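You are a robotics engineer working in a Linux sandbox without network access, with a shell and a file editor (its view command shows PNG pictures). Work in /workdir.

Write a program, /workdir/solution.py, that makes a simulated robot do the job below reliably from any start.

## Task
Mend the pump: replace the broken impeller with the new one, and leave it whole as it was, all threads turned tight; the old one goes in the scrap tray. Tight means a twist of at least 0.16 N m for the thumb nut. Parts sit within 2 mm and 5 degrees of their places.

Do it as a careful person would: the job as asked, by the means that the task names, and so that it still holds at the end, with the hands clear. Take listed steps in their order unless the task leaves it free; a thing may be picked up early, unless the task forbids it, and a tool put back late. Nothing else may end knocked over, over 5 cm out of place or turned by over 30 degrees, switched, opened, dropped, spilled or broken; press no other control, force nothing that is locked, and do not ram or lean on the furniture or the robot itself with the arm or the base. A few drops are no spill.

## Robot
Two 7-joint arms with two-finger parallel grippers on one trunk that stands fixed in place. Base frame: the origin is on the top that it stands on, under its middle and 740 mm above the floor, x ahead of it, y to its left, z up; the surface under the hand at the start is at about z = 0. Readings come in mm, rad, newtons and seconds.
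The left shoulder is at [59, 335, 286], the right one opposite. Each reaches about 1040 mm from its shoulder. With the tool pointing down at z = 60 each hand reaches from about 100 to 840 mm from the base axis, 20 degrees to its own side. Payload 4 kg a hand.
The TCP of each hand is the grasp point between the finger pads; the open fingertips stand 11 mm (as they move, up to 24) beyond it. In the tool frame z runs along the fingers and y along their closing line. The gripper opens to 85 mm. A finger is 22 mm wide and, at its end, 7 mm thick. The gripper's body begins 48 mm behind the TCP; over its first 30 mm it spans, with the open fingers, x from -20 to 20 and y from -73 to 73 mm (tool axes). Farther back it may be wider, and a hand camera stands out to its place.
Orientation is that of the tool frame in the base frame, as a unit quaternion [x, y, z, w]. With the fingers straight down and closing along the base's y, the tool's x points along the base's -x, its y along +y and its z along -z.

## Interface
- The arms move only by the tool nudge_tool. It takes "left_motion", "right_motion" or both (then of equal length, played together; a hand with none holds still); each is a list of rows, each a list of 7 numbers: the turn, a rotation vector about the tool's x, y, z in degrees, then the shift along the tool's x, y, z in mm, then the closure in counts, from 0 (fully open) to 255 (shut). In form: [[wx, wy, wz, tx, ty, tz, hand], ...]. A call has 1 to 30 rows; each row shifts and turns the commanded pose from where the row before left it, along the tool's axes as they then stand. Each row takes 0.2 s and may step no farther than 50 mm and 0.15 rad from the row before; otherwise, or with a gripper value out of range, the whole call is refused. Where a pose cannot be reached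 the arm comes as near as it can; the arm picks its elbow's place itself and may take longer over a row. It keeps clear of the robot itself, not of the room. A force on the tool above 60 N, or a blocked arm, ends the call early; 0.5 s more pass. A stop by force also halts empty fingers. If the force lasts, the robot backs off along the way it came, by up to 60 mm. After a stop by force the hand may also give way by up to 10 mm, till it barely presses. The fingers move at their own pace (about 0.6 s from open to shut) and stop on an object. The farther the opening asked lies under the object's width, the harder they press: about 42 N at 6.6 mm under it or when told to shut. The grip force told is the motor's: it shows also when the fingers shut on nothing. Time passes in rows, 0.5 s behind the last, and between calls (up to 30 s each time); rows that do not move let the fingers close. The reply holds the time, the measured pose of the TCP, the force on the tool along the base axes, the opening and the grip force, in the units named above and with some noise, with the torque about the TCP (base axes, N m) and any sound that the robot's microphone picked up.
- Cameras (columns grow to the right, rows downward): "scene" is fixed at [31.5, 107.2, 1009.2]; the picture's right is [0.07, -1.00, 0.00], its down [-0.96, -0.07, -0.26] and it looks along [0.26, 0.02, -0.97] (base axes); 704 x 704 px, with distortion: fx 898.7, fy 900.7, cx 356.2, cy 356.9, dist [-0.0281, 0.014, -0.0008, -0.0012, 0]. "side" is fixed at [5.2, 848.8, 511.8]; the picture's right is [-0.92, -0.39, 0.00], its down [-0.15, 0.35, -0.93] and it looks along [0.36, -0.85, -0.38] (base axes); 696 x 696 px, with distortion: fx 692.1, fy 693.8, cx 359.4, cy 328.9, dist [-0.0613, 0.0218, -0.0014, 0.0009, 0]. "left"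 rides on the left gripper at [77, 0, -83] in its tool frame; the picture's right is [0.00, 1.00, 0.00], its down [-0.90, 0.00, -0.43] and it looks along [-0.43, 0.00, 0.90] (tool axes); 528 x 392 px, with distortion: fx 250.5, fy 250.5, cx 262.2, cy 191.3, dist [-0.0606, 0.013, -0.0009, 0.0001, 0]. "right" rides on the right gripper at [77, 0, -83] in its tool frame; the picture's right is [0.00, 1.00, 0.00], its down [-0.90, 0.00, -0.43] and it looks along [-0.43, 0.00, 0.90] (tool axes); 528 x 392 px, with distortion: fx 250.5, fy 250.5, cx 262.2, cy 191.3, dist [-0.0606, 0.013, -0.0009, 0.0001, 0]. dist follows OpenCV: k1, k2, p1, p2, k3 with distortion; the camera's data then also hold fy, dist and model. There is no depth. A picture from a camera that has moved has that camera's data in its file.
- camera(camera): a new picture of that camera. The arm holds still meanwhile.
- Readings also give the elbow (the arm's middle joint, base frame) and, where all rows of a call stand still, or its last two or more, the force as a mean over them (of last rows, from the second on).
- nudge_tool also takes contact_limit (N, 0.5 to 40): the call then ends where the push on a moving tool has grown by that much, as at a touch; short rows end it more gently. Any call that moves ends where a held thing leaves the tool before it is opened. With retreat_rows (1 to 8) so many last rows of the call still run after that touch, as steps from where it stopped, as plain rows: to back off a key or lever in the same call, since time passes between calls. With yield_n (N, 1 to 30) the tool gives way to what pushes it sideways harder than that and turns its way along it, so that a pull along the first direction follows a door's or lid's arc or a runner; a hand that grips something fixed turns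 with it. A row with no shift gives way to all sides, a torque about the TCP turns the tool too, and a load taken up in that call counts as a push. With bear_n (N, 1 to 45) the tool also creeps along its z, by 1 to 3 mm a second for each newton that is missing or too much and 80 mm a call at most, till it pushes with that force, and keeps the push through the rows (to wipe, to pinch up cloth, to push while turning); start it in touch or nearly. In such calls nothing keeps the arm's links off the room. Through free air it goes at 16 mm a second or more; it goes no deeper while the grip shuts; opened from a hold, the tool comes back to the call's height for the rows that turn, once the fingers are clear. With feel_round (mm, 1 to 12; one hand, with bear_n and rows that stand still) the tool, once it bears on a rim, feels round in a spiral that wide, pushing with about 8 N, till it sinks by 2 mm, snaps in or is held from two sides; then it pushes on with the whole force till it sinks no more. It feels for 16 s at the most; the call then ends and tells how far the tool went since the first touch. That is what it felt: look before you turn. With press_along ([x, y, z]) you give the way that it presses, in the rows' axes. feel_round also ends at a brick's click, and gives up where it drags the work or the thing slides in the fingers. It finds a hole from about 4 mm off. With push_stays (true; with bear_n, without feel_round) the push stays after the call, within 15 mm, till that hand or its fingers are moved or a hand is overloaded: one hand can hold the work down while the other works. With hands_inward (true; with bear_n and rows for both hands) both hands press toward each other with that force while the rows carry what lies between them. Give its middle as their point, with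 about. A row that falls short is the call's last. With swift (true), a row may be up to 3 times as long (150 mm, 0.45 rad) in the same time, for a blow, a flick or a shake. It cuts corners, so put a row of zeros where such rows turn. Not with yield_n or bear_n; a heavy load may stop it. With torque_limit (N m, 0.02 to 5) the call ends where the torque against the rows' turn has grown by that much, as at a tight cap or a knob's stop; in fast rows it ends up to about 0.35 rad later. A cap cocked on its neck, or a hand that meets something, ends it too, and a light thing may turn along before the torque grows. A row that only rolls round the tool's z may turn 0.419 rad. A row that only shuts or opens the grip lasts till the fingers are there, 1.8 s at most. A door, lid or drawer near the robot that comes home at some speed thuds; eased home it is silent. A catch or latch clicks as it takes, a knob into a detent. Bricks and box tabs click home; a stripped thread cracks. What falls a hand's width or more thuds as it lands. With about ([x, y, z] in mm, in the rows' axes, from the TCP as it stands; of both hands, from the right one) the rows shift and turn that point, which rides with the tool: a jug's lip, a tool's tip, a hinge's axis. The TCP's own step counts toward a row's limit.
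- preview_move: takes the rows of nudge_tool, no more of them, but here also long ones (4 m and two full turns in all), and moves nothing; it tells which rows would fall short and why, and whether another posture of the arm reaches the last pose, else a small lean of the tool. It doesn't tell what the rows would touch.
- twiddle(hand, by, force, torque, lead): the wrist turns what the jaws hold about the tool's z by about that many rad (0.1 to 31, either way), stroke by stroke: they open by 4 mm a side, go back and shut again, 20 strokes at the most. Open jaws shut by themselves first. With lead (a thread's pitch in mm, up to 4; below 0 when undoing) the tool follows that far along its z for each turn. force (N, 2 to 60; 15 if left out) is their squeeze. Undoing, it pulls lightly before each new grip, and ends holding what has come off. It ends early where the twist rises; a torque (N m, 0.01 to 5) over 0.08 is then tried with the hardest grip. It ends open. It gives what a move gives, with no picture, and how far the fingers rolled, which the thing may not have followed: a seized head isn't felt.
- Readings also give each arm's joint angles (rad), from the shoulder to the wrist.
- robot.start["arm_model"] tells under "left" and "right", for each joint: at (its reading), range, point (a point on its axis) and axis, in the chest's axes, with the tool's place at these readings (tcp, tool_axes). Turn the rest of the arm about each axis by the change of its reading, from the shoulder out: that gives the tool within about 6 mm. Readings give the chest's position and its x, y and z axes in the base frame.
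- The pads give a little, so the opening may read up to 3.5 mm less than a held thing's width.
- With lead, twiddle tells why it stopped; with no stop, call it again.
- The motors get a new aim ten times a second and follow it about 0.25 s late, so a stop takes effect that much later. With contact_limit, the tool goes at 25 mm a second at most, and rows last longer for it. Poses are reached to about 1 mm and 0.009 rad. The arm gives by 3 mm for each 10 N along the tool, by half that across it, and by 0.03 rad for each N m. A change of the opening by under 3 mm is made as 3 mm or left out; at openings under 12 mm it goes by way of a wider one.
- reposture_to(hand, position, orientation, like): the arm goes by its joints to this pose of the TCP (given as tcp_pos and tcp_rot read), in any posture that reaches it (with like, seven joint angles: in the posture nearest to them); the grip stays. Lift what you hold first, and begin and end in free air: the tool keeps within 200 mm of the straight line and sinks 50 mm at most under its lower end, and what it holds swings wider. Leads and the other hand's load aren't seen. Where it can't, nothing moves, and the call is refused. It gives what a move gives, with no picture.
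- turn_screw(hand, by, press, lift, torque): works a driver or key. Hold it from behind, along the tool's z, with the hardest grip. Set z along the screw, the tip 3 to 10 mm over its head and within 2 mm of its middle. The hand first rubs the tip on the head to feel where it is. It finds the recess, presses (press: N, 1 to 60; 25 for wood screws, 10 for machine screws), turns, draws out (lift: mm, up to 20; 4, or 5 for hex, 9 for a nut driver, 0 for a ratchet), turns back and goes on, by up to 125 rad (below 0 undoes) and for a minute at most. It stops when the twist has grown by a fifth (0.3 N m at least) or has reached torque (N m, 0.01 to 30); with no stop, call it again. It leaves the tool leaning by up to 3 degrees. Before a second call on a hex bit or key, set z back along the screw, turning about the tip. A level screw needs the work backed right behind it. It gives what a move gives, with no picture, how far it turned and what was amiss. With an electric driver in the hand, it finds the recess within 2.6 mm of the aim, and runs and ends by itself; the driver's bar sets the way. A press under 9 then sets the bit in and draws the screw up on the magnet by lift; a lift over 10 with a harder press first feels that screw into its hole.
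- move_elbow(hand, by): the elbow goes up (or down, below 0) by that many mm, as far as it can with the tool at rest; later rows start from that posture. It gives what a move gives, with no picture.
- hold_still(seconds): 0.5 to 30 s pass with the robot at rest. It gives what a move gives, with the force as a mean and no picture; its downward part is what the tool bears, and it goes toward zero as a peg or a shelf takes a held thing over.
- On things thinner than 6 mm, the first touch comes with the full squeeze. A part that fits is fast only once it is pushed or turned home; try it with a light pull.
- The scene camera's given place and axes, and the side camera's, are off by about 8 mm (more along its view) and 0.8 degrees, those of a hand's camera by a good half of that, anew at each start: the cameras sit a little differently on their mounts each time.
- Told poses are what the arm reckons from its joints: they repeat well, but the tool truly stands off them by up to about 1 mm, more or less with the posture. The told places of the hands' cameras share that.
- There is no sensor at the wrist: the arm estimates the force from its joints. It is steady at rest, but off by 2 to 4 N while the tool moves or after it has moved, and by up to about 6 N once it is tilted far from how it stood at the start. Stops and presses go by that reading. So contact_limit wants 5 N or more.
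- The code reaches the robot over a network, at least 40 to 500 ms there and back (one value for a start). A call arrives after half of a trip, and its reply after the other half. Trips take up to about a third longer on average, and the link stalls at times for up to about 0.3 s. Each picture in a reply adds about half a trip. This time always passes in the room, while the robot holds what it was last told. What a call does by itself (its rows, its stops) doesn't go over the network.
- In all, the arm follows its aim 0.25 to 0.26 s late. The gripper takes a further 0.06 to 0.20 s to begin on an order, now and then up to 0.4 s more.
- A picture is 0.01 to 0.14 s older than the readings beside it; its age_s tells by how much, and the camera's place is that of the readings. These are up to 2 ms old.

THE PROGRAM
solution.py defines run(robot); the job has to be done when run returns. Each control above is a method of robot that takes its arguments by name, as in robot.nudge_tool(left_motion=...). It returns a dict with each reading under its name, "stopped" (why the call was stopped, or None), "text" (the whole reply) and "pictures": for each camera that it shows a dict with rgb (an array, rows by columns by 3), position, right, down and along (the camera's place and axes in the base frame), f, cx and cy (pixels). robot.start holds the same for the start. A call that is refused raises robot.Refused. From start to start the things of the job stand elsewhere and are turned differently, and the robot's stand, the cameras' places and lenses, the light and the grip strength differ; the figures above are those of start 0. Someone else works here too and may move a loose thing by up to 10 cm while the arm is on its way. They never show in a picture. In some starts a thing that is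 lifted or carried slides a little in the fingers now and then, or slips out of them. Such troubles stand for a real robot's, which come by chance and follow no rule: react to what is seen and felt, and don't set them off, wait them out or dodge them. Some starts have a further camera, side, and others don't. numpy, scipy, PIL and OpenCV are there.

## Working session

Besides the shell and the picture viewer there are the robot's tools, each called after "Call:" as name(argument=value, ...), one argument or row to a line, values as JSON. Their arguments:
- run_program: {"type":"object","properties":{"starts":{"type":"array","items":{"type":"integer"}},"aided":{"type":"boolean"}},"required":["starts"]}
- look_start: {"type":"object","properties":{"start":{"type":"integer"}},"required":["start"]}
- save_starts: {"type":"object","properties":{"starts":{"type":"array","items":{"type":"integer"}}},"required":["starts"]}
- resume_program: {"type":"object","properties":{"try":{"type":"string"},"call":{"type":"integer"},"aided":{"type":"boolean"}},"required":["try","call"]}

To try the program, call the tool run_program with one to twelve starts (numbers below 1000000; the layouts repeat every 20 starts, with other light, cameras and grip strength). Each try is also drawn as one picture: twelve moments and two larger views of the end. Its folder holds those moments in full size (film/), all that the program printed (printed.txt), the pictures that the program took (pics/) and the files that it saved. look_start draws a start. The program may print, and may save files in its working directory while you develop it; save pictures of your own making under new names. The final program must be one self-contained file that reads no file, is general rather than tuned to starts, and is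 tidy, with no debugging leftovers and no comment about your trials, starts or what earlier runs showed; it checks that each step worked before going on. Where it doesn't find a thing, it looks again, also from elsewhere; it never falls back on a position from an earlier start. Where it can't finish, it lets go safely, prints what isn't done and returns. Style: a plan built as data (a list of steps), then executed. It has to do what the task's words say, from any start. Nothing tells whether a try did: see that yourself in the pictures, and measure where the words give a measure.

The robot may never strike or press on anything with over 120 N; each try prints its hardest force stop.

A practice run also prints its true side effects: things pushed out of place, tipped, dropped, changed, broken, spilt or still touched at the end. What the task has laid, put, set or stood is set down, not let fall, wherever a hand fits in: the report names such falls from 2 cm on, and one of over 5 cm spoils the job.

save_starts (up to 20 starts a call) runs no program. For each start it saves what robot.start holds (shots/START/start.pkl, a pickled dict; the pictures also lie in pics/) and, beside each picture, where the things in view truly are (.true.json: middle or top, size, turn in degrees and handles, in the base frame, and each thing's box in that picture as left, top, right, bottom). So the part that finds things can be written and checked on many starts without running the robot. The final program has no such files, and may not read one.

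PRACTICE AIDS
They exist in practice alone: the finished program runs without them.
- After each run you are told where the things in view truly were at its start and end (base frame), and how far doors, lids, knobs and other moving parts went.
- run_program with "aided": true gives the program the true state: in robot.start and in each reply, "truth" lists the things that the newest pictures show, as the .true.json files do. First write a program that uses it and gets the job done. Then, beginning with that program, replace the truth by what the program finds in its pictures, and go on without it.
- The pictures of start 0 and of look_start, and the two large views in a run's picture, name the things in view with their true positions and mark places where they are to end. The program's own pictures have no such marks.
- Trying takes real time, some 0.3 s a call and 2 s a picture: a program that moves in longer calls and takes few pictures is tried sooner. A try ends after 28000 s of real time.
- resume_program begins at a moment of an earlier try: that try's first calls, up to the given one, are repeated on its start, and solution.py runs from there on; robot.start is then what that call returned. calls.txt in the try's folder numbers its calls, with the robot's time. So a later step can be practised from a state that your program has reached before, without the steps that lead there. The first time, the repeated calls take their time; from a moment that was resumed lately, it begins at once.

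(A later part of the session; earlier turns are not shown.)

Call:
run_program(
  starts=[131,151,115,116,117,118,119,120,123,127,124,126],
  aided=true,
)

```text
start 131: the program ran to its end; ended at 43 s after 35 calls; force stops 0; side effects: none; picture: runs/022_start131/film.png
truly, at the start (base frame, mm): pump motor middle [367.0, -189.0, 61.0], turned -90.0 degrees; new impeller middle [116.0, -210.0, 8.0], turned -139.0 degrees; coin trap middle [367.0, -189.0, 86.0], turned -90.0 degrees; pump housing middle [367.0, -206.0, 97.0], turned -90.0 degrees; clamp ring middle [367.0, -178.0, 116.0], turned -90.0 degrees; lock cap middle [367.0, -189.0, 94.0], turned -90.0 degrees; thumb nut middle [411.0, -215.0, 123.0], turned -90.0 degrees; thumb nut middle [367.0, -138.0, 123.0], turned -90.0 degrees; thumb nut middle [323.0, -215.0, 123.0], turned -90.0 degrees; broken impeller middle [367.0, -189.0, 79.0], turned -90.0 degrees; scrap tray top [146.0, -77.0, 4.0], turned -138.0 degrees; pump leaflet middle [589.0, 90.0, 133.0], turned -90.0 degrees; pointer post middle [450.0, -580.0, 30.0], turned 0.0 degrees; wheel disc middle [290.0, -445.0, 16.0], turned 14.0 degrees; wheel stand middle [531.0, -460.0, 50.0], turned 0.0 degrees; prize wheel leaflet middle [675.0, -237.0, 133.0], turned 0.0 degrees
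truly, at the end (base frame, mm): pump motor middle [367.0, -189.0, 61.0], turned -90.0 degrees; new impeller middle [116.0, -210.0, 8.0], turned -139.0 degrees; coin trap middle [367.0, -189.0, 86.0], turned -90.0 degrees; pump housing middle [367.0, -206.0, 97.0], turned -90.0 degrees; clamp ring middle [367.0, -178.0, 116.0], turned -90.0 degrees; lock cap middle [367.0, -189.0, 94.0], turned -90.0 degrees; thumb nut middle [411.0, -215.0, 123.0], turned -90.0 degrees; thumb nut middle [367.0, -138.0, 123.0], turned -90.0 degrees; thumb nut middle [323.0, -215.0, 123.0], turned -90.0 degrees; broken impeller middle [367.0, -189.0, 79.0], turned -90.0 degrees; scrap tray top [146.0, -77.0, 4.0], turned -138.0 degrees; pump leaflet middle [589.0, 90.0, 133.0], turned -90.0 degrees; prize wheel leaflet middle [675.0, -237.0, 133.0], turned 0.0 degrees; crown middle [415.0, 140.0, 9.0], turned -90.0 degrees; scrap tray middle [146.0, -77.0, 11.0], turned -138.0 degrees; small tier middle [310.0, 145.0, 12.0], turned -90.0 degrees
21 Could not find the pump, the tray and the new impeller: the arm falls short
28 Could not find the pump, the tray and the new impeller: the arm falls short
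35 Could not find the pump, the tray and the new impeller: the arm falls short
42 Could not find the pump, the tray and the new impeller: the arm falls short
Not done: find the pump, the tray and the new impeller; unscrew thumb nut 1; unscrew thumb nut 2; unscrew thumb nut 3; take off the clamp ring; take off the housing; take off the coin trap; take off the lock cap; put the broken impeller in the scrap tray; put on the new impeller; put on the lock cap; put on the coin trap; put on the housing; put on the clamp ring; screw on thumb nut 3; screw on thumb nut 2; screw on thumb nut 1; tighten thumb nut 1; tighten thumb nut 2; tighten thumb nut 3; look the work over; take the hand away
robot 43 s, real 23 s, cpu 2, calls 35, pictures 4

start 151: the program ran to its end; ended at 2106 s after 1273 calls; force stops 0; side effects: none; picture: runs/022_start151/film.png
truly, at the start (base frame, mm): pump motor middle [367.0, -189.0, 61.0], turned -90.0 degrees; new impeller middle [116.0, -210.0, 8.0], turned -139.0 degrees; coin trap middle [367.0, -189.0, 86.0], turned -90.0 degrees; pump housing middle [367.0, -206.0, 97.0], turned -90.0 degrees; clamp ring middle [367.0, -178.0, 116.0], turned -90.0 degrees; lock cap middle [367.0, -189.0, 94.0], turned -90.0 degrees; thumb nut middle [411.0, -215.0, 123.0], turned -90.0 degrees; thumb nut middle [367.0, -138.0, 123.0], turned -90.0 degrees; thumb nut middle [323.0, -215.0, 123.0], turned -90.0 degrees; broken impeller middle [367.0, -189.0, 79.0], turned -90.0 degrees; scrap tray top [146.0, -77.0, 4.0], turned -138.0 degrees; pointer post middle [450.0, -580.0, 30.0], turned 0.0 degrees; wheel stand middle [531.0, -460.0, 50.0], turned 0.0 degrees; pointer nut middle [580.0, -580.0, 10.0], turned 0.0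 degrees; pointer middle [325.0, -580.0, 5.0], turned 6.0 degrees; peg block middle [325.0, -647.0, 11.0], turned 0.0 degrees
truly, at the end (base frame, mm): pump motor middle [374.0, -188.0, 61.0], turned -89.0 degrees; new impeller middle [374.0, -188.0, 79.0], turned -148.0 degrees; coin trap middle [374.0, -188.0, 86.0], turned -90.0 degrees; pump housing middle [374.0, -204.0, 96.0], turned -88.0 degrees; clamp ring middle [374.0, -176.0, 116.0], turned -89.0 degrees; lock cap middle [374.0, -188.0, 94.0], turned -89.0 degrees; thumb nut middle [418.0, -213.0, 123.0], turned 59.0 degrees; thumb nut middle [373.0, -137.0, 123.0], turned 82.0 degrees; thumb nut middle [330.0, -214.0, 123.0], turned 75.0 degrees; broken impeller middle [146.0, -77.0, 12.0], turned -15.0 degrees; scrap tray top [146.0, -77.0, 4.0], turned -138.0 degrees; scrap tray middle [146.0, -77.0, 11.0], turned -138.0 degrees; small tier middle [310.0, 145.0, 12.0], turned -90.0 degrees; switch knob middle [220.0, 165.0, 9.0], turned -20.0 degrees; crown middle [415.0, 140.0, 9.0], turned -90.0 degrees; fountain base middle [338.0, 440.0, 40.0], turned -90.0 degrees
The pump is mended.
robot 2106 s, real 1741 s, cpu 34, calls 1273, pictures 158

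start 115: the program ran to its end; ended at 1687 s after 802 calls; force stops 0; side effects: none; picture: runs/022_start115/film.png
truly, at the start (base frame, mm): pump motor middle [324.0, -104.0, 61.0], turned -94.0 degrees; new impeller middle [159.0, 8.0, 8.0], turned -111.0 degrees; coin trap middle [324.0, -104.0, 86.0], turned -94.0 degrees; pump housing middle [323.0, -120.0, 97.0], turned -94.0 degrees; clamp ring middle [325.0, -92.0, 116.0], turned -94.0 degrees; lock cap middle [324.0, -104.0, 94.0], turned -94.0 degrees; thumb nut middle [366.0, -132.0, 123.0], turned -94.0 degrees; thumb nut middle [327.0, -53.0, 123.0], turned -94.0 degrees; thumb nut middle [278.0, -126.0, 123.0], turned -94.0 degrees; broken impeller middle [324.0, -104.0, 79.0], turned -94.0 degrees; scrap tray top [189.0, 121.0, 4.0], turned -111.0 degrees; pump leaflet middle [589.0, 140.0, 133.0], turned -90.0 degrees; wheel disc middle [290.0, -395.0, 16.0], turned 14.0 degrees; crown middle [415.0, 190.0, 9.0], turned -90.0 degrees; small tier middle [310.0, 195.0, 12.0], turned -90.0 degrees; scrap tray middle [189.0, 121.0, 11.0], turned -111.0 degrees
truly, at the end (base frame, mm): pump motor middle [325.0, -102.0, 61.0], turned -94.0 degrees; new impeller middle [325.0, -103.0, 79.0], turned -94.0 degrees; coin trap middle [325.0, -103.0, 86.0], turned -94.0 degrees; pump housing middle [324.0, -118.0, 96.0], turned -95.0 degrees; clamp ring middle [327.0, -91.0, 116.0], turned -94.0 degrees; lock cap middle [325.0, -102.0, 94.0], turned -124.0 degrees; thumb nut middle [367.0, -131.0, 123.0], turned 57.0 degrees; thumb nut middle [329.0, -52.0, 123.0], turned 73.0 degrees; thumb nut middle [279.0, -125.0, 123.0], turned 83.0 degrees; broken impeller middle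 [188.0, 122.0, 12.0], turned -75.0 degrees; scrap tray top [189.0, 121.0, 4.0], turned -111.0 degrees; scrap tray middle [189.0, 121.0, 11.0], turned -111.0 degrees; small tier middle [310.0, 195.0, 12.0], turned -90.0 degrees; fountain base middle [337.0, 490.0, 40.0], turned -90.0 degrees; switch knob middle [220.0, 215.0, 9.0], turned -20.0 degrees; auger middle [230.0, 640.0, 79.0], turned -70.0 degrees
The pump is mended.
robot 1687 s, real 1324 s, cpu 31, calls 802, pictures 139

start 116: the program ran to its end; ended at 815 s after 373 calls; force stops 0; side effects: none; picture: runs/022_start116/film.png
truly, at the start (base frame, mm): pump motor middle [309.0, -59.0, 61.0], turned -84.0 degrees; new impeller middle [316.0, -232.0, 8.0], turned -31.0 degrees; coin trap middle [309.0, -59.0, 86.0], turned -84.0 degrees; pump housing middle [311.0, -75.0, 97.0], turned -84.0 degrees; clamp ring middle [308.0, -47.0, 116.0], turned -84.0 degrees; lock cap middle [309.0, -59.0, 94.0], turned -84.0 degrees; thumb nut middle [356.0, -80.0, 123.0], turned -84.0 degrees; thumb nut middle [304.0, -8.0, 123.0], turned -84.0 degrees; thumb nut middle [268.0, -88.0, 123.0], turned -84.0 degrees; broken impeller middle [309.0, -59.0, 79.0], turned -84.0 degrees; scrap tray top [147.0, 62.0, 4.0], turned -75.0 degrees; prize wheel leaflet middle [675.0, -187.0, 133.0], turned 0.0 degrees; pump leaflet middle [589.0, 140.0, 133.0], turned -90.0 degrees; crown middle [415.0, 190.0, 9.0], turned -90.0 degrees; wheel stand middle [531.0, -410.0, 50.0], turned 0.0 degrees; small tier middle [310.0, 195.0, 12.0], turned -90.0 degrees
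truly, at the end (base frame, mm): pump motor middle [307.0, -59.0, 61.0], turned -86.0 degrees; new impeller middle [316.0, -232.0, 8.0], turned -31.0 degrees; coin trap middle [140.0, 160.0, 20.0], turned -60.0 degrees; pump housing middle [241.0, 104.0, 31.0], turned -90.0 degrees; clamp ring middle [399.0, 81.0, 8.0], turned 0.0 degrees; lock cap middle [307.0, -59.0, 94.0], turned -85.0 degrees; thumb nut middle [180.0, -70.0, 11.0], turned 20.0 degrees; thumb nut middle [301.0, 70.0, 11.0], turned 51.0 degrees; thumb nut middle [181.0, -20.0, 11.0], turned 58.0 degrees; broken impeller middle [307.0, -60.0, 79.0], turned -86.0 degrees; scrap tray top [147.0, 62.0, 4.0], turned -75.0 degrees; scrap tray middle [147.0, 62.0, 11.0], turned -75.0 degrees; small tier middle [310.0, 195.0, 12.0], turned -90.0 degrees; crown middle [415.0, 190.0, 9.0], turned -90.0 degrees; switch knob middle [220.0, 215.0, 9.0], turned -20.0 degrees; pump leaflet middle [589.0, 140.0, 133.0], turned -90.0 degrees
742 Could not take off the lock cap: the lock cap sticks on the pump
765 Could not take off the lock cap: the lock cap sticks on the pump
789 Could not take off the lock cap: the lock cap sticks on the pump
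812 Could not take off the lock cap: the lock cap sticks on the pump
Not done: take off the lock cap; put the broken impeller in the scrap tray; put on the new impeller; put on the lock cap; put on the coin trap; put on the housing; put on the clamp ring; screw on thumb nut 3; screw on thumb nut 2; screw on thumb nut 1; tighten thumb nut 1; tighten thumb nut 2; tighten thumb nut 3; look the work over; take the hand away
robot 814 s, real 604 s, cpu 16, calls 373, pictures 68

start 117: the program ran to its end; ended at 1606 s after 773 calls; force stops 0; side effects: none; picture: runs/022_start117/film.png
truly, at the start (base frame, mm): pump motor middle [241.0, 4.0, 61.0], turned -72.0 degrees; new impeller middle [396.0, 156.0, 8.0], turned -25.0 degrees; coin trap middle [241.0, 4.0, 86.0], turned -72.0 degrees; pump housing middle [246.0, -11.0, 97.0], turned -72.0 degrees; clamp ring middle [237.0, 15.0, 116.0], turned -72.0 degrees; lock cap middle [241.0, 4.0, 94.0], turned -72.0 degrees; thumb nut middle [291.0, -6.0, 123.0], turned -72.0 degrees; thumb nut middle [225.0, 53.0, 123.0], turned -72.0 degrees; thumb nut middle [207.0, -34.0, 123.0], turned -72.0 degrees; broken impeller middle [241.0, 4.0, 79.0], turned -72.0 degrees; scrap tray top [182.0, 184.0, 4.0], turned -57.0 degrees; pump leaflet middle [589.0, 240.0, 133.0], turned -90.0 degrees; crown middle [415.0, 290.0, 9.0], turned -90.0 degrees; small tier middle [310.0, 295.0, 12.0], turned -90.0 degrees; large tier middle [400.0, 410.0, 13.0], turned -90.0 degrees; switch knob middle [220.0, 315.0, 9.0], turned -20.0 degrees
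truly, at the end (base frame, mm): pump motor middle [241.0, 6.0, 61.0], turned -72.0 degrees; new impeller middle [241.0, 6.0, 79.0], turned -12.0 degrees; coin trap middle [241.0, 6.0, 86.0], turned -71.0 degrees; pump housing middle [247.0, -9.0, 96.0], turned -72.0 degrees; clamp ring middle [238.0, 18.0, 116.0], turned -72.0 degrees; lock cap middle [241.0, 6.0, 94.0], turned -86.0 degrees; thumb nut middle [291.0, -4.0, 123.0], turned 70.0 degrees; thumb nut middle [225.0, 54.0, 123.0], turned 115.0 degrees; thumb nut middle [207.0, -32.0, 123.0], turned 96.0 degrees; broken impeller middle [182.0, 186.0, 12.0], turned -90.0 degrees; scrap tray top [182.0, 184.0, 4.0], turned -57.0 degrees; scrap tray middle [182.0, 184.0, 11.0], turned -57.0 degrees; medium tier middle [253.0, 420.0, 13.0], turned -90.0 degrees; wheel disc middle [290.0, -295.0, 16.0], turned 14.0 degrees; large tier middle [400.0, 410.0, 13.0], turned -90.0 degrees; fountain base middle [337.0, 590.0, 40.0], turned -90.0 degrees
The pump is mended.
robot 1606 s, real 1352 s, cpu 31, calls 773, pictures 140

start 118: the program ran to its end; ended at 1656 s after 781 calls; force stops 0; side effects: none; picture: runs/022_start118/film.png
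truly, at the start (base frame, mm): pump motor middle [227.0, -100.0, 61.0], turned -63.0 degrees; new impeller middle [391.0, 120.0, 8.0], turned -86.0 degrees; pump housing middle [235.0, -115.0, 97.0], turned -63.0 degrees; clamp ring middle [222.0, -90.0, 116.0], turned -63.0 degrees; lock cap middle [227.0, -100.0, 94.0], turned -63.0 degrees; thumb nut middle [278.0, -103.0, 123.0], turned -63.0 degrees; thumb nut middle [204.0, -55.0, 123.0], turned -63.0 degrees; thumb nut middle [199.0, -143.0, 123.0], turned -63.0 degrees; broken impeller middle [227.0, -100.0, 79.0], turned -63.0 degrees; scrap tray top [262.0, 91.0, 4.0], turned -86.0 degrees; pump leaflet middle [589.0, 140.0, 133.0], turned -90.0 degrees; wheel stand middle [531.0, -410.0, 50.0], turned 0.0 degrees; pointer post middle [450.0, -530.0, 30.0], turned 0.0 degrees; prize wheel leaflet middle [675.0, -187.0, 133.0], turned 0.0 degrees; crown middle [415.0, 190.0, 9.0], turned -90.0 degrees; pointer nut middle [580.0, -530.0, 10.0], turned 0.0 degrees
truly, at the end (base frame, mm): pump motor middle [229.0, -100.0, 61.0], turned -63.0 degrees; new impeller middle [229.0, -100.0, 79.0], turned -65.0 degrees; pump housing middle [236.0, -115.0, 96.0], turned -62.0 degrees; clamp ring middle [223.0, -90.0, 116.0], turned -64.0 degrees; lock cap middle [229.0, -100.0, 94.0], turned -63.0 degrees; thumb nut middle [279.0, -103.0, 123.0], turned 98.0 degrees; thumb nut middle [206.0, -55.0, 123.0], turned 118.0 degrees; thumb nut middle [201.0, -143.0, 123.0], turned 109.0 degrees; broken impeller middle [263.0, 93.0, 12.0], turned -105.0 degrees; scrap tray top [262.0, 91.0, 4.0], turned -86.0 degrees; scrap tray middle [262.0, 91.0, 11.0], turned -86.0 degrees; small tier middle [310.0, 195.0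, 12.0], turned -90.0 degrees; fountain base middle [338.0, 490.0, 40.0], turned -90.0 degrees; switch knob middle [220.0, 215.0, 9.0], turned -20.0 degrees; crown middle [415.0, 190.0, 9.0], turned -90.0 degrees; medium tier middle [253.0, 320.0, 13.0], turned -90.0 degrees
The pump is mended.
robot 1656 s, real 1297 s, cpu 31, calls 781, pictures 138

start 119: the program ran to its end; ended at 1864 s after 803 calls; force stops 0; side effects: none; picture: runs/022_start119/film.png
truly, at the start (base frame, mm): pump motor middle [238.0, -91.0, 61.0], turned -87.0 degrees; new impeller middle [388.0, -56.0, 8.0], turned 111.0 degrees; pump housing middle [239.0, -107.0, 97.0], turned -87.0 degrees; clamp ring middle [237.0, -79.0, 116.0], turned -87.0 degrees; lock cap middle [238.0, -91.0, 94.0], turned -87.0 degrees; thumb nut middle [283.0, -114.0, 123.0], turned -87.0 degrees; thumb nut middle [235.0, -40.0, 123.0], turned -87.0 degrees; thumb nut middle [195.0, -119.0, 123.0], turned -87.0 degrees; broken impeller middle [238.0, -91.0, 79.0], turned -87.0 degrees; scrap tray top [257.0, 62.0, 4.0], turned -96.0 degrees; pointer post middle [450.0, -530.0, 30.0], turned 0.0 degrees; pump leaflet middle [589.0, 140.0, 133.0], turned -90.0 degrees; wheel stand middle [531.0, -410.0, 50.0], turned 0.0 degrees; pointer middle [325.0, -530.0, 5.0], turned 6.0 degrees; pointer nut middle [580.0, -530.0, 10.0], turned 0.0 degrees; wheel disc middle [290.0, -395.0, 16.0], turned 14.0 degrees
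truly, at the end (base frame, mm): pump motor middle [238.0, -92.0, 61.0], turned -86.0 degrees; new impeller middle [238.0, -93.0, 79.0], turned 35.0 degrees; pump housing middle [240.0, -109.0, 96.0], turned -85.0 degrees; clamp ring middle [237.0, -81.0, 116.0], turned -86.0 degrees; lock cap middle [238.0, -92.0, 94.0], turned -86.0 degrees; thumb nut middle [284.0, -115.0, 123.0], turned 60.0 degrees; thumb nut middle [234.0, -42.0, 123.0], turned 79.0 degrees; thumb nut middle [196.0, -121.0, 123.0], turned 74.0 degrees; broken impeller middle [256.0, 62.0, 12.0], turned -105.0 degrees; scrap tray top [257.0, 62.0, 4.0], turned -96.0 degrees; scrap tray middle [257.0, 62.0, 11.0], turned -96.0 degrees; small tier middle [310.0, 195.0, 12.0], turned -90.0 degrees; fountain base middle [337.0, 490.0, 40.0], turned -90.0 degrees; switch knob middle [220.0, 215.0, 9.0], turned -20.0 degrees; crown middle [415.0, 190.0, 9.0], turned -90.0 degrees; medium tier middle [253.0, 320.0, 13.0], turned -90.0 degrees
The pump is mended.
robot 1864 s, real 1452 s, cpu 33, calls 803, pictures 146

start 120: the program ran to its end; ended at 1676 s after 792 calls; force stops 0; side effects: none; picture: runs/022_start120/film.png
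truly, at the start (base frame, mm): pump motor middle [275.0, 33.0, 61.0], turned -75.0 degrees; new impeller middle [408.0, -134.0, 8.0], turned -175.0 degrees; coin trap middle [275.0, 33.0, 86.0], turned -75.0 degrees; pump housing middle [279.0, 17.0, 97.0], turned -75.0 degrees; clamp ring middle [272.0, 45.0, 116.0], turned -75.0 degrees; lock cap middle [275.0, 33.0, 94.0], turned -75.0 degrees; thumb nut middle [324.0, 20.0, 123.0], turned -75.0 degrees; thumb nut middle [262.0, 83.0, 123.0], turned -75.0 degrees; thumb nut middle [239.0, -2.0, 123.0], turned -75.0 degrees; broken impeller middle [275.0, 33.0, 79.0], turned -75.0 degrees; scrap tray top [285.0, 196.0, 4.0], turned -89.0 degrees; pump leaflet middle [589.0, 240.0, 133.0], turned -90.0 degrees; large tier middle [400.0, 410.0, 13.0], turned -90.0 degrees; feeder leaflet middle [791.0, 420.0, 133.0], turned 90.0 degrees; crown middle [415.0, 290.0, 9.0], turned -90.0 degrees; fountain leaflet middle [589.0, 670.0, 133.0], turned -90.0 degrees
truly, at the end (base frame, mm): pump motor middle [275.0, 35.0, 61.0], turned -75.0 degrees; new impeller middle [274.0, 35.0, 79.0], turned 165.0 degrees; pump housing middle [279.0, 20.0, 96.0], turned -75.0 degrees; clamp ring middle [272.0, 47.0, 116.0], turned -75.0 degrees; lock cap middle [275.0, 35.0, 94.0], turned -90.0 degrees; thumb nut middle [324.0, 22.0, 123.0], turned 92.0 degrees; thumb nut middle [261.0, 84.0, 123.0], turned 107.0 degrees; thumb nut middle [239.0, -1.0, 123.0], turned 100.0 degrees; broken impeller middle [286.0, 198.0, 12.0], turned -105.0 degrees; scrap tray top [285.0, 196.0, 4.0], turned -89.0 degrees; scrap tray middle [285.0, 196.0, 11.0], turned -89.0 degrees; medium tier middle [253.0, 420.0, 13.0], turned -90.0 degrees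; wheel disc middle [290.0, -295.0, 16.0], turned 14.0 degrees; large tier middle [400.0, 410.0, 13.0], turned -90.0 degrees; fountain base middle [337.0, 590.0, 40.0], turned -90.0 degrees; switch knob middle [220.0, 315.0, 9.0], turned -20.0 degrees
1527 Could not screw on thumb nut 1: thumb nut 1 has not run down
The pump is mended.
robot 1676 s, real 1306 s, cpu 32, calls 792, pictures 141

start 123: the program ran to its end; ended at 1660 s after 805 calls; force stops 0; side effects: none; picture: runs/022_start123/film.png
truly, at the start (base frame, mm): pump motor middle [274.0, -107.0, 61.0], turned -84.0 degrees; new impeller middle [425.0, -210.0, 8.0], turned 3.0 degrees; coin trap middle [274.0, -107.0, 86.0], turned -84.0 degrees; pump housing middle [276.0, -123.0, 97.0], turned -84.0 degrees; clamp ring middle [273.0, -95.0, 116.0], turned -84.0 degrees; lock cap middle [274.0, -107.0, 94.0], turned -84.0 degrees; thumb nut middle [321.0, -127.0, 123.0], turned -84.0 degrees; thumb nut middle [269.0, -56.0, 123.0], turned -84.0 degrees; thumb nut middle [233.0, -136.0, 123.0], turned -84.0 degrees; broken impeller middle [274.0, -107.0, 79.0], turned -84.0 degrees; scrap tray top [227.0, 66.0, 4.0], turned -83.0 degrees; pump leaflet middle [589.0, 140.0, 133.0], turned -90.0 degrees; prize wheel leaflet middle [675.0, -186.0, 133.0], turned 0.0 degrees; crown middle [415.0, 190.0, 9.0], turned -90.0 degrees; wheel disc middle [290.0, -395.0, 16.0], turned 14.0 degrees; wheel stand middle [531.0, -410.0, 50.0], turned 0.0 degrees
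truly, at the end (base frame, mm): pump motor middle [274.0, -105.0, 61.0], turned -84.0 degrees; new impeller middle [274.0, -106.0, 79.0], turned -24.0 degrees; pump housing middle [276.0, -121.0, 96.0], turned -84.0 degrees; clamp ring middle [273.0, -94.0, 116.0], turned -84.0 degrees; lock cap middle [274.0, -105.0, 94.0], turned -98.0 degrees; thumb nut middle [321.0, -126.0, 123.0], turned 73.0 degrees; thumb nut middle [269.0, -55.0, 123.0], turned 97.0 degrees; thumb nut middle [233.0, -136.0, 123.0], turned 106.0 degrees; broken impeller middle [227.0, 66.0, 12.0], turned -105.0 degrees; scrap tray top [227.0, 66.0, 4.0], turned -83.0 degrees; scrap tray middle [227.0, 66.0, 11.0], turned -83.0 degrees; small tier middle [310.0, 195.0, 12.0], turned -90.0 degrees; fountain base middle [337.0, 490.0, 40.0], turned -90.0 degrees; auger middle [230.0, 640.0, 79.0], turned -70.0 degrees; switch knob middle [220.0, 215.0, 9.0], turned -20.0 degrees; crown middle [415.0, 190.0, 9.0], turned -90.0 degrees
The pump is mended.
robot 1660 s, real 1299 s, cpu 32, calls 805, pictures 146

start 127: the program ran to its end; ended at 1686 s after 799 calls; force stops 0; side effects: none; picture: runs/022_start127/film.png
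truly, at the start (base frame, mm): pump motor middle [187.0, -55.0, 61.0], turned -85.0 degrees; new impeller middle [264.0, -204.0, 8.0], turned 101.0 degrees; pump housing middle [189.0, -72.0, 97.0], turned -85.0 degrees; clamp ring middle [186.0, -44.0, 116.0], turned -85.0 degrees; lock cap middle [187.0, -55.0, 94.0], turned -85.0 degrees; thumb nut middle [234.0, -77.0, 123.0], turned -85.0 degrees; thumb nut middle [183.0, -5.0, 123.0], turned -85.0 degrees; thumb nut middle [146.0, -85.0, 123.0], turned -85.0 degrees; broken impeller middle [187.0, -55.0, 79.0], turned -85.0 degrees; scrap tray top [345.0, 28.0, 4.0], turned -90.0 degrees; wheel stand middle [531.0, -410.0, 50.0], turned 0.0 degrees; wheel disc middle [290.0, -395.0, 16.0], turned 14.0 degrees; pointer post middle [450.0, -530.0, 30.0], turned 0.0 degrees; prize wheel leaflet middle [675.0, -187.0, 133.0], turned 0.0 degrees; pump leaflet middle [589.0, 140.0, 133.0], turned -90.0 degrees; pointer middle [325.0, -530.0, 5.0], turned 6.0 degrees
truly, at the end (base frame, mm): pump motor middle [185.0, -53.0, 61.0], turned -84.0 degrees; new impeller middle [185.0, -53.0, 79.0], turned 155.0 degrees; pump housing middle [186.0, -69.0, 96.0], turned -84.0 degrees; clamp ring middle [184.0, -41.0, 116.0], turned -84.0 degrees; lock cap middle [185.0, -53.0, 94.0], turned -84.0 degrees; thumb nut middle [232.0, -74.0, 123.0], turned 58.0 degrees; thumb nut middle [180.0, -2.0, 123.0], turned 82.0 degrees; thumb nut middle [144.0, -83.0, 123.0], turned 112.0 degrees; broken impeller middle [345.0, 29.0, 12.0], turned -120.0 degrees; scrap tray top [345.0, 28.0, 4.0], turned -90.0 degrees; scrap tray middle [345.0, 28.0, 11.0], turned -90.0 degrees; small tier middle [310.0, 195.0, 12.0], turned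 -90.0 degrees; fountain base middle [338.0, 490.0, 40.0], turned -90.0 degrees; switch knob middle [220.0, 215.0, 9.0], turned -20.0 degrees; auger middle [230.0, 640.0, 79.0], turned -70.0 degrees; crown middle [415.0, 190.0, 9.0], turned -90.0 degrees
The pump is mended.
robot 1686 s, real 1349 s, cpu 33, calls 799, pictures 147

start 124: the program ran to its end; ended at 1830 s after 763 calls; force stops 0; side effects: none; picture: runs/022_start124/film.png
truly, at the start (base frame, mm): pump motor middle [202.0, -82.0, 61.0], turned -121.0 degrees; new impeller middle [361.0, -227.0, 8.0], turned -19.0 degrees; pump housing middle [193.0, -96.0, 97.0], turned -121.0 degrees; clamp ring middle [208.0, -72.0, 116.0], turned -121.0 degrees; lock cap middle [202.0, -82.0, 94.0], turned -121.0 degrees; thumb nut middle [226.0, -127.0, 123.0], turned -121.0 degrees; thumb nut middle [228.0, -39.0, 123.0], turned -121.0 degrees; thumb nut middle [151.0, -81.0, 123.0], turned -121.0 degrees; broken impeller middle [202.0, -82.0, 79.0], turned -121.0 degrees; scrap tray top [191.0, 122.0, 4.0], turned -85.0 degrees; pointer post middle [450.0, -530.0, 30.0], turned 0.0 degrees; wheel stand middle [531.0, -410.0, 50.0], turned 0.0 degrees; pump leaflet middle [589.0, 140.0, 133.0], turned -90.0 degrees; pointer nut middle [580.0, -530.0, 10.0], turned 0.0 degrees; pointer middle [325.0, -530.0, 5.0], turned 6.0 degrees; wheel disc middle [290.0, -395.0, 16.0], turned 14.0 degrees
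truly, at the end (base frame, mm): pump motor middle [199.0, -82.0, 61.0], turned -122.0 degrees; new impeller middle [199.0, -82.0, 79.0], turned -3.0 degrees; pump housing middle [190.0, -95.0, 96.0], turned -121.0 degrees; clamp ring middle [205.0, -72.0, 116.0], turned -122.0 degrees; lock cap middle [199.0, -82.0, 94.0], turned -121.0 degrees; thumb nut middle [223.0, -127.0, 123.0], turned 21.0 degrees; thumb nut middle [226.0, -38.0, 123.0], turned 93.0 degrees; thumb nut middle [148.0, -80.0, 123.0], turned 63.0 degrees; broken impeller middle [189.0, 123.0, 12.0], turned -90.0 degrees; scrap tray top [191.0, 122.0, 4.0], turned -85.0 degrees; scrap tray middle [191.0, 122.0, 11.0], turned -85.0 degrees; small tier middle [310.0, 195.0, 12.0], turned -90.0 degrees; fountain base middle [338.0, 490.0, 40.0], turned -90.0 degrees; switch knob middle [220.0, 215.0, 9.0], turned -20.0 degrees; crown middle [415.0, 190.0, 9.0], turned -90.0 degrees; medium tier middle [253.0, 320.0, 13.0], turned -90.0 degrees
The pump is mended.
robot 1830 s, real 1406 s, cpu 32, calls 763, pictures 140

start 126: the program ran to its end; ended at 1638 s after 780 calls; force stops 0; side effects: none; picture: runs/022_start126/film.png
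truly, at the start (base frame, mm): pump motor middle [171.0, -6.0, 61.0], turned -120.0 degrees; new impeller middle [312.0, -222.0, 8.0], turned 69.0 degrees; pump housing middle [162.0, -20.0, 97.0], turned -120.0 degrees; clamp ring middle [176.0, 4.0, 116.0], turned -120.0 degrees; lock cap middle [171.0, -6.0, 94.0], turned -120.0 degrees; thumb nut middle [196.0, -50.0, 123.0], turned -120.0 degrees; thumb nut middle [196.0, 38.0, 123.0], turned -120.0 degrees; thumb nut middle [120.0, -6.0, 123.0], turned -120.0 degrees; broken impeller middle [171.0, -6.0, 79.0], turned -120.0 degrees; scrap tray top [351.0, 55.0, 4.0], turned 81.0 degrees; pump leaflet middle [589.0, 140.0, 133.0], turned -90.0 degrees; crown middle [415.0, 190.0, 9.0], turned -90.0 degrees; small tier middle [310.0, 195.0, 12.0], turned -90.0 degrees; scrap tray middle [351.0, 55.0, 11.0], turned 81.0 degrees; large tier middle [400.0, 310.0, 13.0], turned -90.0 degrees; switch knob middle [220.0, 215.0, 9.0], turned -20.0 degrees
truly, at the end (base frame, mm): pump motor middle [171.0, -6.0, 61.0], turned -120.0 degrees; new impeller middle [171.0, -6.0, 79.0], turned 121.0 degrees; pump housing middle [162.0, -20.0, 97.0], turned -120.0 degrees; clamp ring middle [176.0, 4.0, 116.0], turned -120.0 degrees; lock cap middle [171.0, -6.0, 94.0], turned -105.0 degrees; thumb nut middle [196.0, -50.0, 124.0], turned 122.0 degrees; thumb nut middle [196.0, 38.0, 123.0], turned -43.0 degrees; thumb nut middle [120.0, -7.0, 124.0], turned 122.0 degrees; broken impeller middle [352.0, 55.0, 12.0], turned -120.0 degrees; scrap tray top [351.0, 55.0, 4.0], turned 81.0 degrees; scrap tray middle [351.0, 55.0, 11.0], turned 81.0 degrees; small tier middle [310.0, 195.0, 12.0], turned -90.0 degrees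; fountain base middle [338.0, 490.0, 40.0], turned -90.0 degrees; auger middle [230.0, 640.0, 79.0], turned -70.0 degrees; switch knob middle [220.0, 215.0, 9.0], turned -20.0 degrees; crown middle [415.0, 190.0, 9.0], turned -90.0 degrees
The pump is mended.
robot 1638 s, real 1292 s, cpu 30, calls 780, pictures 138
```

```bash
cd /workdir; echo 131; sed -n 1,14p runs/022_start131/trace.txt | cut -c1-220; head -12 runs/022_start131/calls.txt; echo 116; awk '/== take off the lock cap/{c++} c>=1 && c<=2' runs/022_start116/trace.txt | cut -c1-200
```

```text
131
    0.0 #0    == move the arms to where they work
   13.1 #3    == find the pump, the tray and the new impeller
   21.2 #10   ** TROUBLE the arm falls short [settle < new < travel < survey]
   21.2 #10   == get the hand free
   22.0 #11   == find the pump, the tray and the new impeller
   28.1 #18   ** TROUBLE the arm falls short [settle < new < travel < survey]
   28.1 #18   == get the hand free
   28.8 #19   == find the pump, the tray and the new impeller
   35.2 #26   ** TROUBLE the arm falls short [settle < new < travel < survey]
   35.2 #26   == get the hand free
   35.9 #27   == find the pump, the tray and the new impeller
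   42.3 #34   ** TROUBLE the arm falls short [settle < new < travel < survey]
   42.3 #34   == get the hand free
1 1.4 s nudge_tool
2 2.5 s nudge_tool
3 13.1 s reposture_to
4 16.5 s nudge_tool
5 16.6 s camera
6 18.2 s nudge_tool
7 18.9 s nudge_tool
8 19.7 s nudge_tool
9 20.5 s nudge_tool
10 21.2 s nudge_tool
11 22.0 s nudge_tool
12 23.4 s nudge_tool
116
  717.0 #305  == take off the lock cap
  723.5 #309      sight_pump pump motor s=1.00 n=171 at=[308.1 -58.5   0.1] yaw=-84.6 d=[-0.1  0.   0.1] err=[-0.9  0.5] dyaw=0 z=0 tilt=0
  727.2 #312      sight_pump pump motor s=1.00 n=216 at=[308.3 -58.7   0.2] yaw=-84.6 d=[ 0.3 -0.2  0.2] err=[-0.7  0.3] dyaw=0 z=0 tilt=0
  732.1 #315    !nudge_tool ['heard: pop'] None rolled=None p=[308.6 -58.4 112.3] w=15.5 q=[ 0.4  0.5 -0.5  2.   0.3  0.7  0.2]
  732.1 #316      take_hold lock cap s=0.83 n=20 at=[307.8 -58.8  87. ] yaw=-84.6 d=[-0.5 -0.1  0. ] err=[-0.2 -0.8] dyaw=0 z=87 tilt=0
  732.1 #316    HOLD lock cap hold=[-0.5 -0.5 25.3] w=15.5 ff=32.3 stance=[308.6 -58.4 112.3 -99.8   0.1] q=[ 0.4  0.5 -0.5  2.   0.3  0.7  0.2]
  734.3 #317    !nudge_tool ['heard: snap'] None rolled=None p=[308.3 -58.4 133.5] w=15.5 q=[ 0.4  0.4 -0.5  2.   0.3  0.8  0.2]
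  734.3 #318        lift fit s=0.85 n=185 z=4.0 up=[0.1 0.1]
  734.3 #318        lift fit s=0.99 n=229 z=20.3 up=[ 0.5 -0.1]
  734.3 #318        lift fit s=0.99 n=228 z=20.5 up=[ 0.1 -0.1]
  734.3 #318      lifted=True
  742.4 #322  ** TROUBLE the lock cap sticks on the pump [lift < pick < take_off]
  742.4 #322  == get the hand free
  744.5 #323  == take off the lock cap
  746.3 #325      sight_pump pump motor s=0.99 n=170 at=[307.9 -59.    0.1] yaw=-84.8 d=[-0.4 -0.3  0.1] err=[-1.1 -0. ] dyaw=0 z=0 tilt=0
  750.1 #328      sight_pump pump motor s=1.00 n=215 at=[307.8 -58.5   0.2] yaw=-84.8 d=[-0.1  0.5  0.2] err=[-1.2  0.5] dyaw=0 z=0 tilt=0
  756.0 #333      take_hold lock cap s=0.83 n=20 at=[308.5 -59.2  87. ] yaw=-84.8 d=[ 0.6 -0.7  0. ] err=[-0.5 -0.2] dyaw=0 z=87 tilt=0
  756.0 #333    HOLD lock cap hold=[-0.5 -0.2 25.1] w=15.5 ff=32.0 stance=[308.7 -58.9 112.1 -99.9  -0.3] q=[ 0.5  0.5 -0.5  2.   0.3  0.7  0.2]
  758.2 #335        lift fit s=0.86 n=184 z=3.8 up=[0.2 0.2]
  758.2 #335        lift fit s=0.99 n=230 z=21.4 up=[0.6 0. ]
  758.2 #335        lift fit s=1.00 n=229 z=21.8 up=[0.2 0.1]
  758.2 #335      lifted=True
  765.3 #338  ** TROUBLE the lock cap sticks on the pump [lift < pick < take_off]
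  765.3 #338  == get the hand free
```

```bash
cd /workdir; echo 126; awk '/== screw on thumb nut 3/,0' runs/022_start126/trace.txt | grep -vE "sight|settle" | sed -e 's/ q=.*//' | cut -c1-170
```

```text
126
  972.1 #501  == screw on thumb nut 3
  989.0 #515      take_hold thumb nut s=0.94 n=66 at=[300.4 -29.8   0. ] yaw=-150.0 d=[ 0.4 -0.2  0. ] err=[0.4 0.2] dyaw=173 z=0 tilt=0
  989.0 #515    HOLD thumb nut 3 hold=[-0.3  0.2 28.1] w=23.6 ff=34.7 stance=[300.3 -29.7  28.1 -75.1  -0.3]
  994.3 #518      check_hold z=151.8 hold=[-0.3  0.2 28.1] s=0.96 err=[0.1 0.4] dyaw=173 z=152 tilt=0
  996.2 #520      check_hold z=131.1 hold=[-0.3  0.2 28.1] s=0.90 err=[0.3 0.4] dyaw=173 z=131 tilt=0
 1003.1 #526      lower short=5.0 off=[-0.4  0. ] F=[ 0.8 -0.4  0.1]
 1003.1 #527      check_hold z=119.1 hold=[-0.3  0.2 28.1] s=0.94 err=[-0.3  0.7] dyaw=174 z=119 tilt=0
 1009.2 #529        roll 177 [ 119.6   -6.9  146.2 -212.5    0.4] F=[ 1.  -2.3  3.6] T=0.27
 1022.0 #533        roll 177 [ 119.3   -7.1  146.2 -212.4    0.3] F=[-0.7 -3.8  4.2] T=0.09
 1034.8 #537        roll 177 [ 119.4   -7.   145.3 -212.5    0.2] F=[ 0.1 -2.9  3.9] T=0.15
 1047.6 #541        roll 177 [ 119.2   -6.7  145.1 -212.3    0.1] F=[ 0.4 -2.2 -0.3] T=0.08
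 1061.4 #545        roll 177 [ 119.1   -6.6  144.3 -212.2    0.1] F=[ 0.3 -2.5  0.6] T=0.07
 1073.9 #549        roll 177 [ 119.    -6.6  144.1 -211.9    0.4] F=[ 0.5 -0.4 -0.1] T=-0.02
 1086.2 #553        roll 177 [ 118.3   -6.1  143.8 -212.2    0.3] F=[-0.6  0.3  0.3] T=0.04
 1100.5 #560        roll 177 [ 118.3   -6.2  143.3 -212.     0.2] F=[-3.4 -1.1  0.3] T=0.09
 1112.8 #564        roll 177 [ 118.3   -5.9  143.3 -211.8    0.2] F=[-1.5 -1.2 -0.8] T=0.09
 1125.1 #568        roll 177 [ 118.3   -6.4  142.7 -212.2    0.3] F=[-3.6 -0.8  1.2] T=-0.02
 1137.2 #572        roll 177 [ 118.    -6.5  142.1 -211.9   -0.1] F=[-2.8 -2.2  1.2] T=0.01
 1149.5 #576        roll 177 [ 119.    -7.   141.7 -211.9   -0. ] F=[-0.5 -3.1  1. ] T=0.25
 1152.8 #579      above_seat thumb nut 3 0.1 s=0.88 err=[-0.2 -0.4] dyaw=108 z=113 tilt=0
 1152.8 #579    SEATED pump [169.0, -6.0] -119.0 nuts [(3, 252.0)]
 1152.8 #579  == screw on thumb nut 2
 1169.0 #590      take_hold thumb nut s=0.93 n=63 at=[240.3 110.1   0. ] yaw=149.9 d=[ 0.1 -0.5  0. ] err=[-0.7  0.1] dyaw=157 z=0 tilt=0
 1169.0 #590    HOLD thumb nut 2 hold=[-0.8 -0.  28.5] w=23.6 ff=35.5 stance=[240.4 110.8  28.5 -75.   -0.2]
 1175.5 #593      check_hold z=151.9 hold=[-0.8 -0.  28.5] s=0.75 err=[-0.4  0.2] dyaw=157 z=152 tilt=0
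 1177.5 #595      check_hold z=130.9 hold=[-0.8 -0.  28.5] s=0.71 err=[-0.5  0.1] dyaw=157 z=131 tilt=1
 1184.5 #601      lower short=4.8 off=[-0.  -0.3] F=[-0.7 -0.1  0.3]
 1184.5 #602      check_hold z=118.9 hold=[-0.8 -0.  28.5] s=0.72 err=[-0.1 -0.1] dyaw=155 z=119 tilt=0
 1191.1 #604        roll 193 [ 194.5   38.9  146.9 -176.1   -0.1] F=[ 2.9 -0.7  3. ] T=0.1
 1204.7 #608        roll 193 [ 194.4   38.9  146.7 -176.3   -0. ] F=[ 3.1 -1.7  2.8] T=-0.02
 1218.3 #612        roll 193 [ 194.4   38.9  145.7 -176.1    0.1] F=[ 3.1 -1.3  0.5] T=0.13
 1231.2 #616        roll 193 [ 194.2   38.9  145.5 -176.2    0.1] F=[ 3.3 -2.5  1. ] T=0.05
 1244.5 #620        roll 193 [ 194.8   38.8  145.1 -176.2    0. ] F=[ 3.8 -1.3  1. ] T=0.05
 1257.7 #624        roll 193 [ 194.7   38.8  144.4 -176.4    0. ] F=[ 4.2 -1.2 -0.6] T=-0.05
 1271.2 #628        roll 193 [ 194.5   38.9  143.6 -176.1   -0. ] F=[ 3.7 -4.   1.8] T=0.13
 1288.0 #637        roll 193 [ 193.8   38.9  144.3 -175.9   -0. ] F=[-2.  -2.9 -0.1] T=0.16
 1300.9 #641        roll 193 [ 194.7   39.   143.8 -176.1   -0. ] F=[-0.2 -1.9 -0.1] T=0.07
 1313.8 #645        roll 193 [ 194.3   38.8  142.8 -175.8   -0.2] F=[ 1.  -2.4  1.1] T=0.06
 1326.9 #649        roll 193 [ 194.8   38.8  142.7 -176.1   -0. ] F=[ 0.1 -2.1  1.6] T=0.19
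 1330.5 #652      above_seat thumb nut 2 -0.2 s=0.97 err=[-0.6  0. ] dyaw=107 z=113 tilt=0
 1330.5 #652    SEATED pump [170.0, -6.0] -119.0 nuts [(2, 253.0), (3, 252.0)]
 1330.5 #652  == screw on thumb nut 1
 1347.2 #664      take_hold thumb nut s=0.93 n=65 at=[119.7 120.8   0. ] yaw=-180.0 d=[-0.2 -0.2  0. ] err=[-0.3 -0.2] dyaw=161 z=0 tilt=0
 1347.2 #664    HOLD thumb nut 1 hold=[ 0.2  0.4 28. ] w=23.6 ff=34.9 stance=[119.5 120.6  28.  -45.3   0.4]
 1352.8 #667      check_hold z=152.4 hold=[ 0.2  0.4 28. ] s=0.90 err=[0.2 0.5] dyaw=161 z=152 tilt=0
 1354.7 #669      check_hold z=130.8 hold=[ 0.2  0.4 28. ] s=0.90 err=[-0.7  0.6] dyaw=161 z=131 tilt=0
 1360.7 #674      lower short=5.1 off=[ 0.2 -0.6] F=[ 0.3 -0.5  0.8]
 1360.7 #675      check_hold z=119.2 hold=[ 0.2  0.4 28. ] s=0.94 err=[-0.4  0.4] dyaw=160 z=119 tilt=0
 1367.2 #677        roll 193 [ 195.6  -50.   146.6 -182.2   -0.3] F=[ 0.1 -0.6  4.3] T=0.19
 1380.7 #681        roll 193 [ 195.7  -50.3  145.9 -182.1   -0.5] F=[ 1.4 -3.1  4.4] T=0.06
 1394.1 #685        roll 193 [ 195.9  -50.1  145.7 -182.2   -0.3] F=[ 1.7 -2.3  0.7] T=0.13
 1407.3 #689        roll 193 [ 196.1  -50.5  144.9 -182.1   -0.3] F=[ 2.  -0.8 -0.4] T=0.02
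 1420.4 #693        roll 193 [ 195.8  -50.3  144.9 -182.1   -0.2] F=[ 1.2 -2.9 -0.4] T=0.14
 1433.3 #697        roll 193 [ 195.8  -50.2  143.8 -182.3   -0.3] F=[ 1.9 -3.8  0.4] T=0.14
 1446.5 #701        roll 193 [ 195.5  -50.3  143.9 -181.9   -0.3] F=[ 0.2 -1.5  0.1] T=0.04
 1463.3 #710        roll 193 [ 196.2  -50.5  144.2 -182.2   -0.5] F=[ 2.9 -2.   4.5] T=0.12
 1476.8 #714        roll 193 [ 195.9  -50.5  142.9 -182.1   -0.1] F=[-0.2  0.5  0. ] T=-0.07
 1490.1 #718        roll 193 [ 195.7  -50.3  143.  -182.1   -0.1] F=[ 0.5 -0.5 -1. ] T=0.05
 1503.4 #722        roll 193 [ 195.7  -50.3  142.2 -181.6   -0.1] F=[ 0.8 -0.5 -1.3] T=0.27
 1506.8 #725      above_seat thumb nut 1 0.6 s=0.97 err=[-0.2 -0.1] dyaw=107 z=113 tilt=0
 1506.8 #725    SEATED pump [170.0, -6.0] -120.0 nuts [(1, 253.0), (2, 254.0), (3, 253.0)]
 1506.8 #725  == tighten thumb nut 1
 1523.6 #735    RANGE [-190.   10.] pump [170.0, -6.0] -120.0 nuts [(1, 253.0), (2, 254.0), (3, 253.0)]
 1535.8 #736    !twiddle  the twist at the wrist rose to the torque asked for rolled=0.035 p=[195.9 -50.3 142.6] w=36.0
 1542.8 #739        roll 108 [195.8 -50.3 141.3 -97.9  -0. ] F=[-0.1 -0.2 -0.4] T=0.2
 1543.8 #740  == tighten thumb nut 2
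 1555.8 #747    RANGE [-184.   16.] pump [170.0, -6.0] -120.0 nuts [(1, 242.0), (2, 254.0), (3, 253.0)]
 1563.3 #748    !twiddle  None rolled=1.484 p=[195.3  37.8 141.8] w=35.6
 1575.4 #750    !twiddle  None rolled=1.484 p=[195.2  38.2 141.5] w=36.0
 1590.2 #752    !twiddle  the twist at the wrist rose to the torque asked for rolled=0.017 p=[195.   38.  141.7] w=35.3
 1594.0 #755    !nudge_tool  stopped in row 3 (right hand): the torque grew by the amount asked; the commanded pose is now the measured one rolled=None p=[195.   37.8 141
 1594.0 #755        roll 108 [195.   37.8 141.7  -0.9   0.1] F=[ 0.1 -1.7  0. ] T=0.1
 1595.0 #756  == tighten thumb nut 3
 1606.7 #765    RANGE [-219.  -36.] pump [171.0, -6.0] -120.0 nuts [(1, 242.0), (2, 77.0), (3, 253.0)]
 1618.0 #766    !twiddle  the twist at the wrist rose to the torque asked for rolled=0.017 p=[119.8  -7.5 141.2] w=35.3
 1624.6 #769        roll 108 [ 119.7   -6.2  140.9 -143.5   -0.1] F=[ 1.1  0.3 -0.9] T=0.22
 1625.6 #770  == look the work over
 1627.9 #772      above_seat thumb nut 1 -0.2 s=0.92 err=[ 0.  -0.2] dyaw=118 z=113 tilt=0
 1627.9 #772    SEATED pump [171.0, -6.0] -120.0 nuts [(1, 242.0), (2, 77.0), (3, 242.0)]
 1629.5 #774      above_seat thumb nut 2 -0.9 s=0.85 err=[-0.4 -0.2] dyaw=-77 z=113 tilt=0
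 1629.5 #774    SEATED pump [171.0, -6.0] -120.0 nuts [(1, 242.0), (2, 77.0), (3, 242.0)]
 1631.1 #776      above_seat thumb nut 3 -0.6 s=0.96 err=[-0.8  0.6] dyaw=118 z=113 tilt=0
 1631.1 #776    SEATED pump [171.0, -6.0] -120.0 nuts [(1, 242.0), (2, 77.0), (3, 242.0)]
 1634.0 #779  == take the hand away
```

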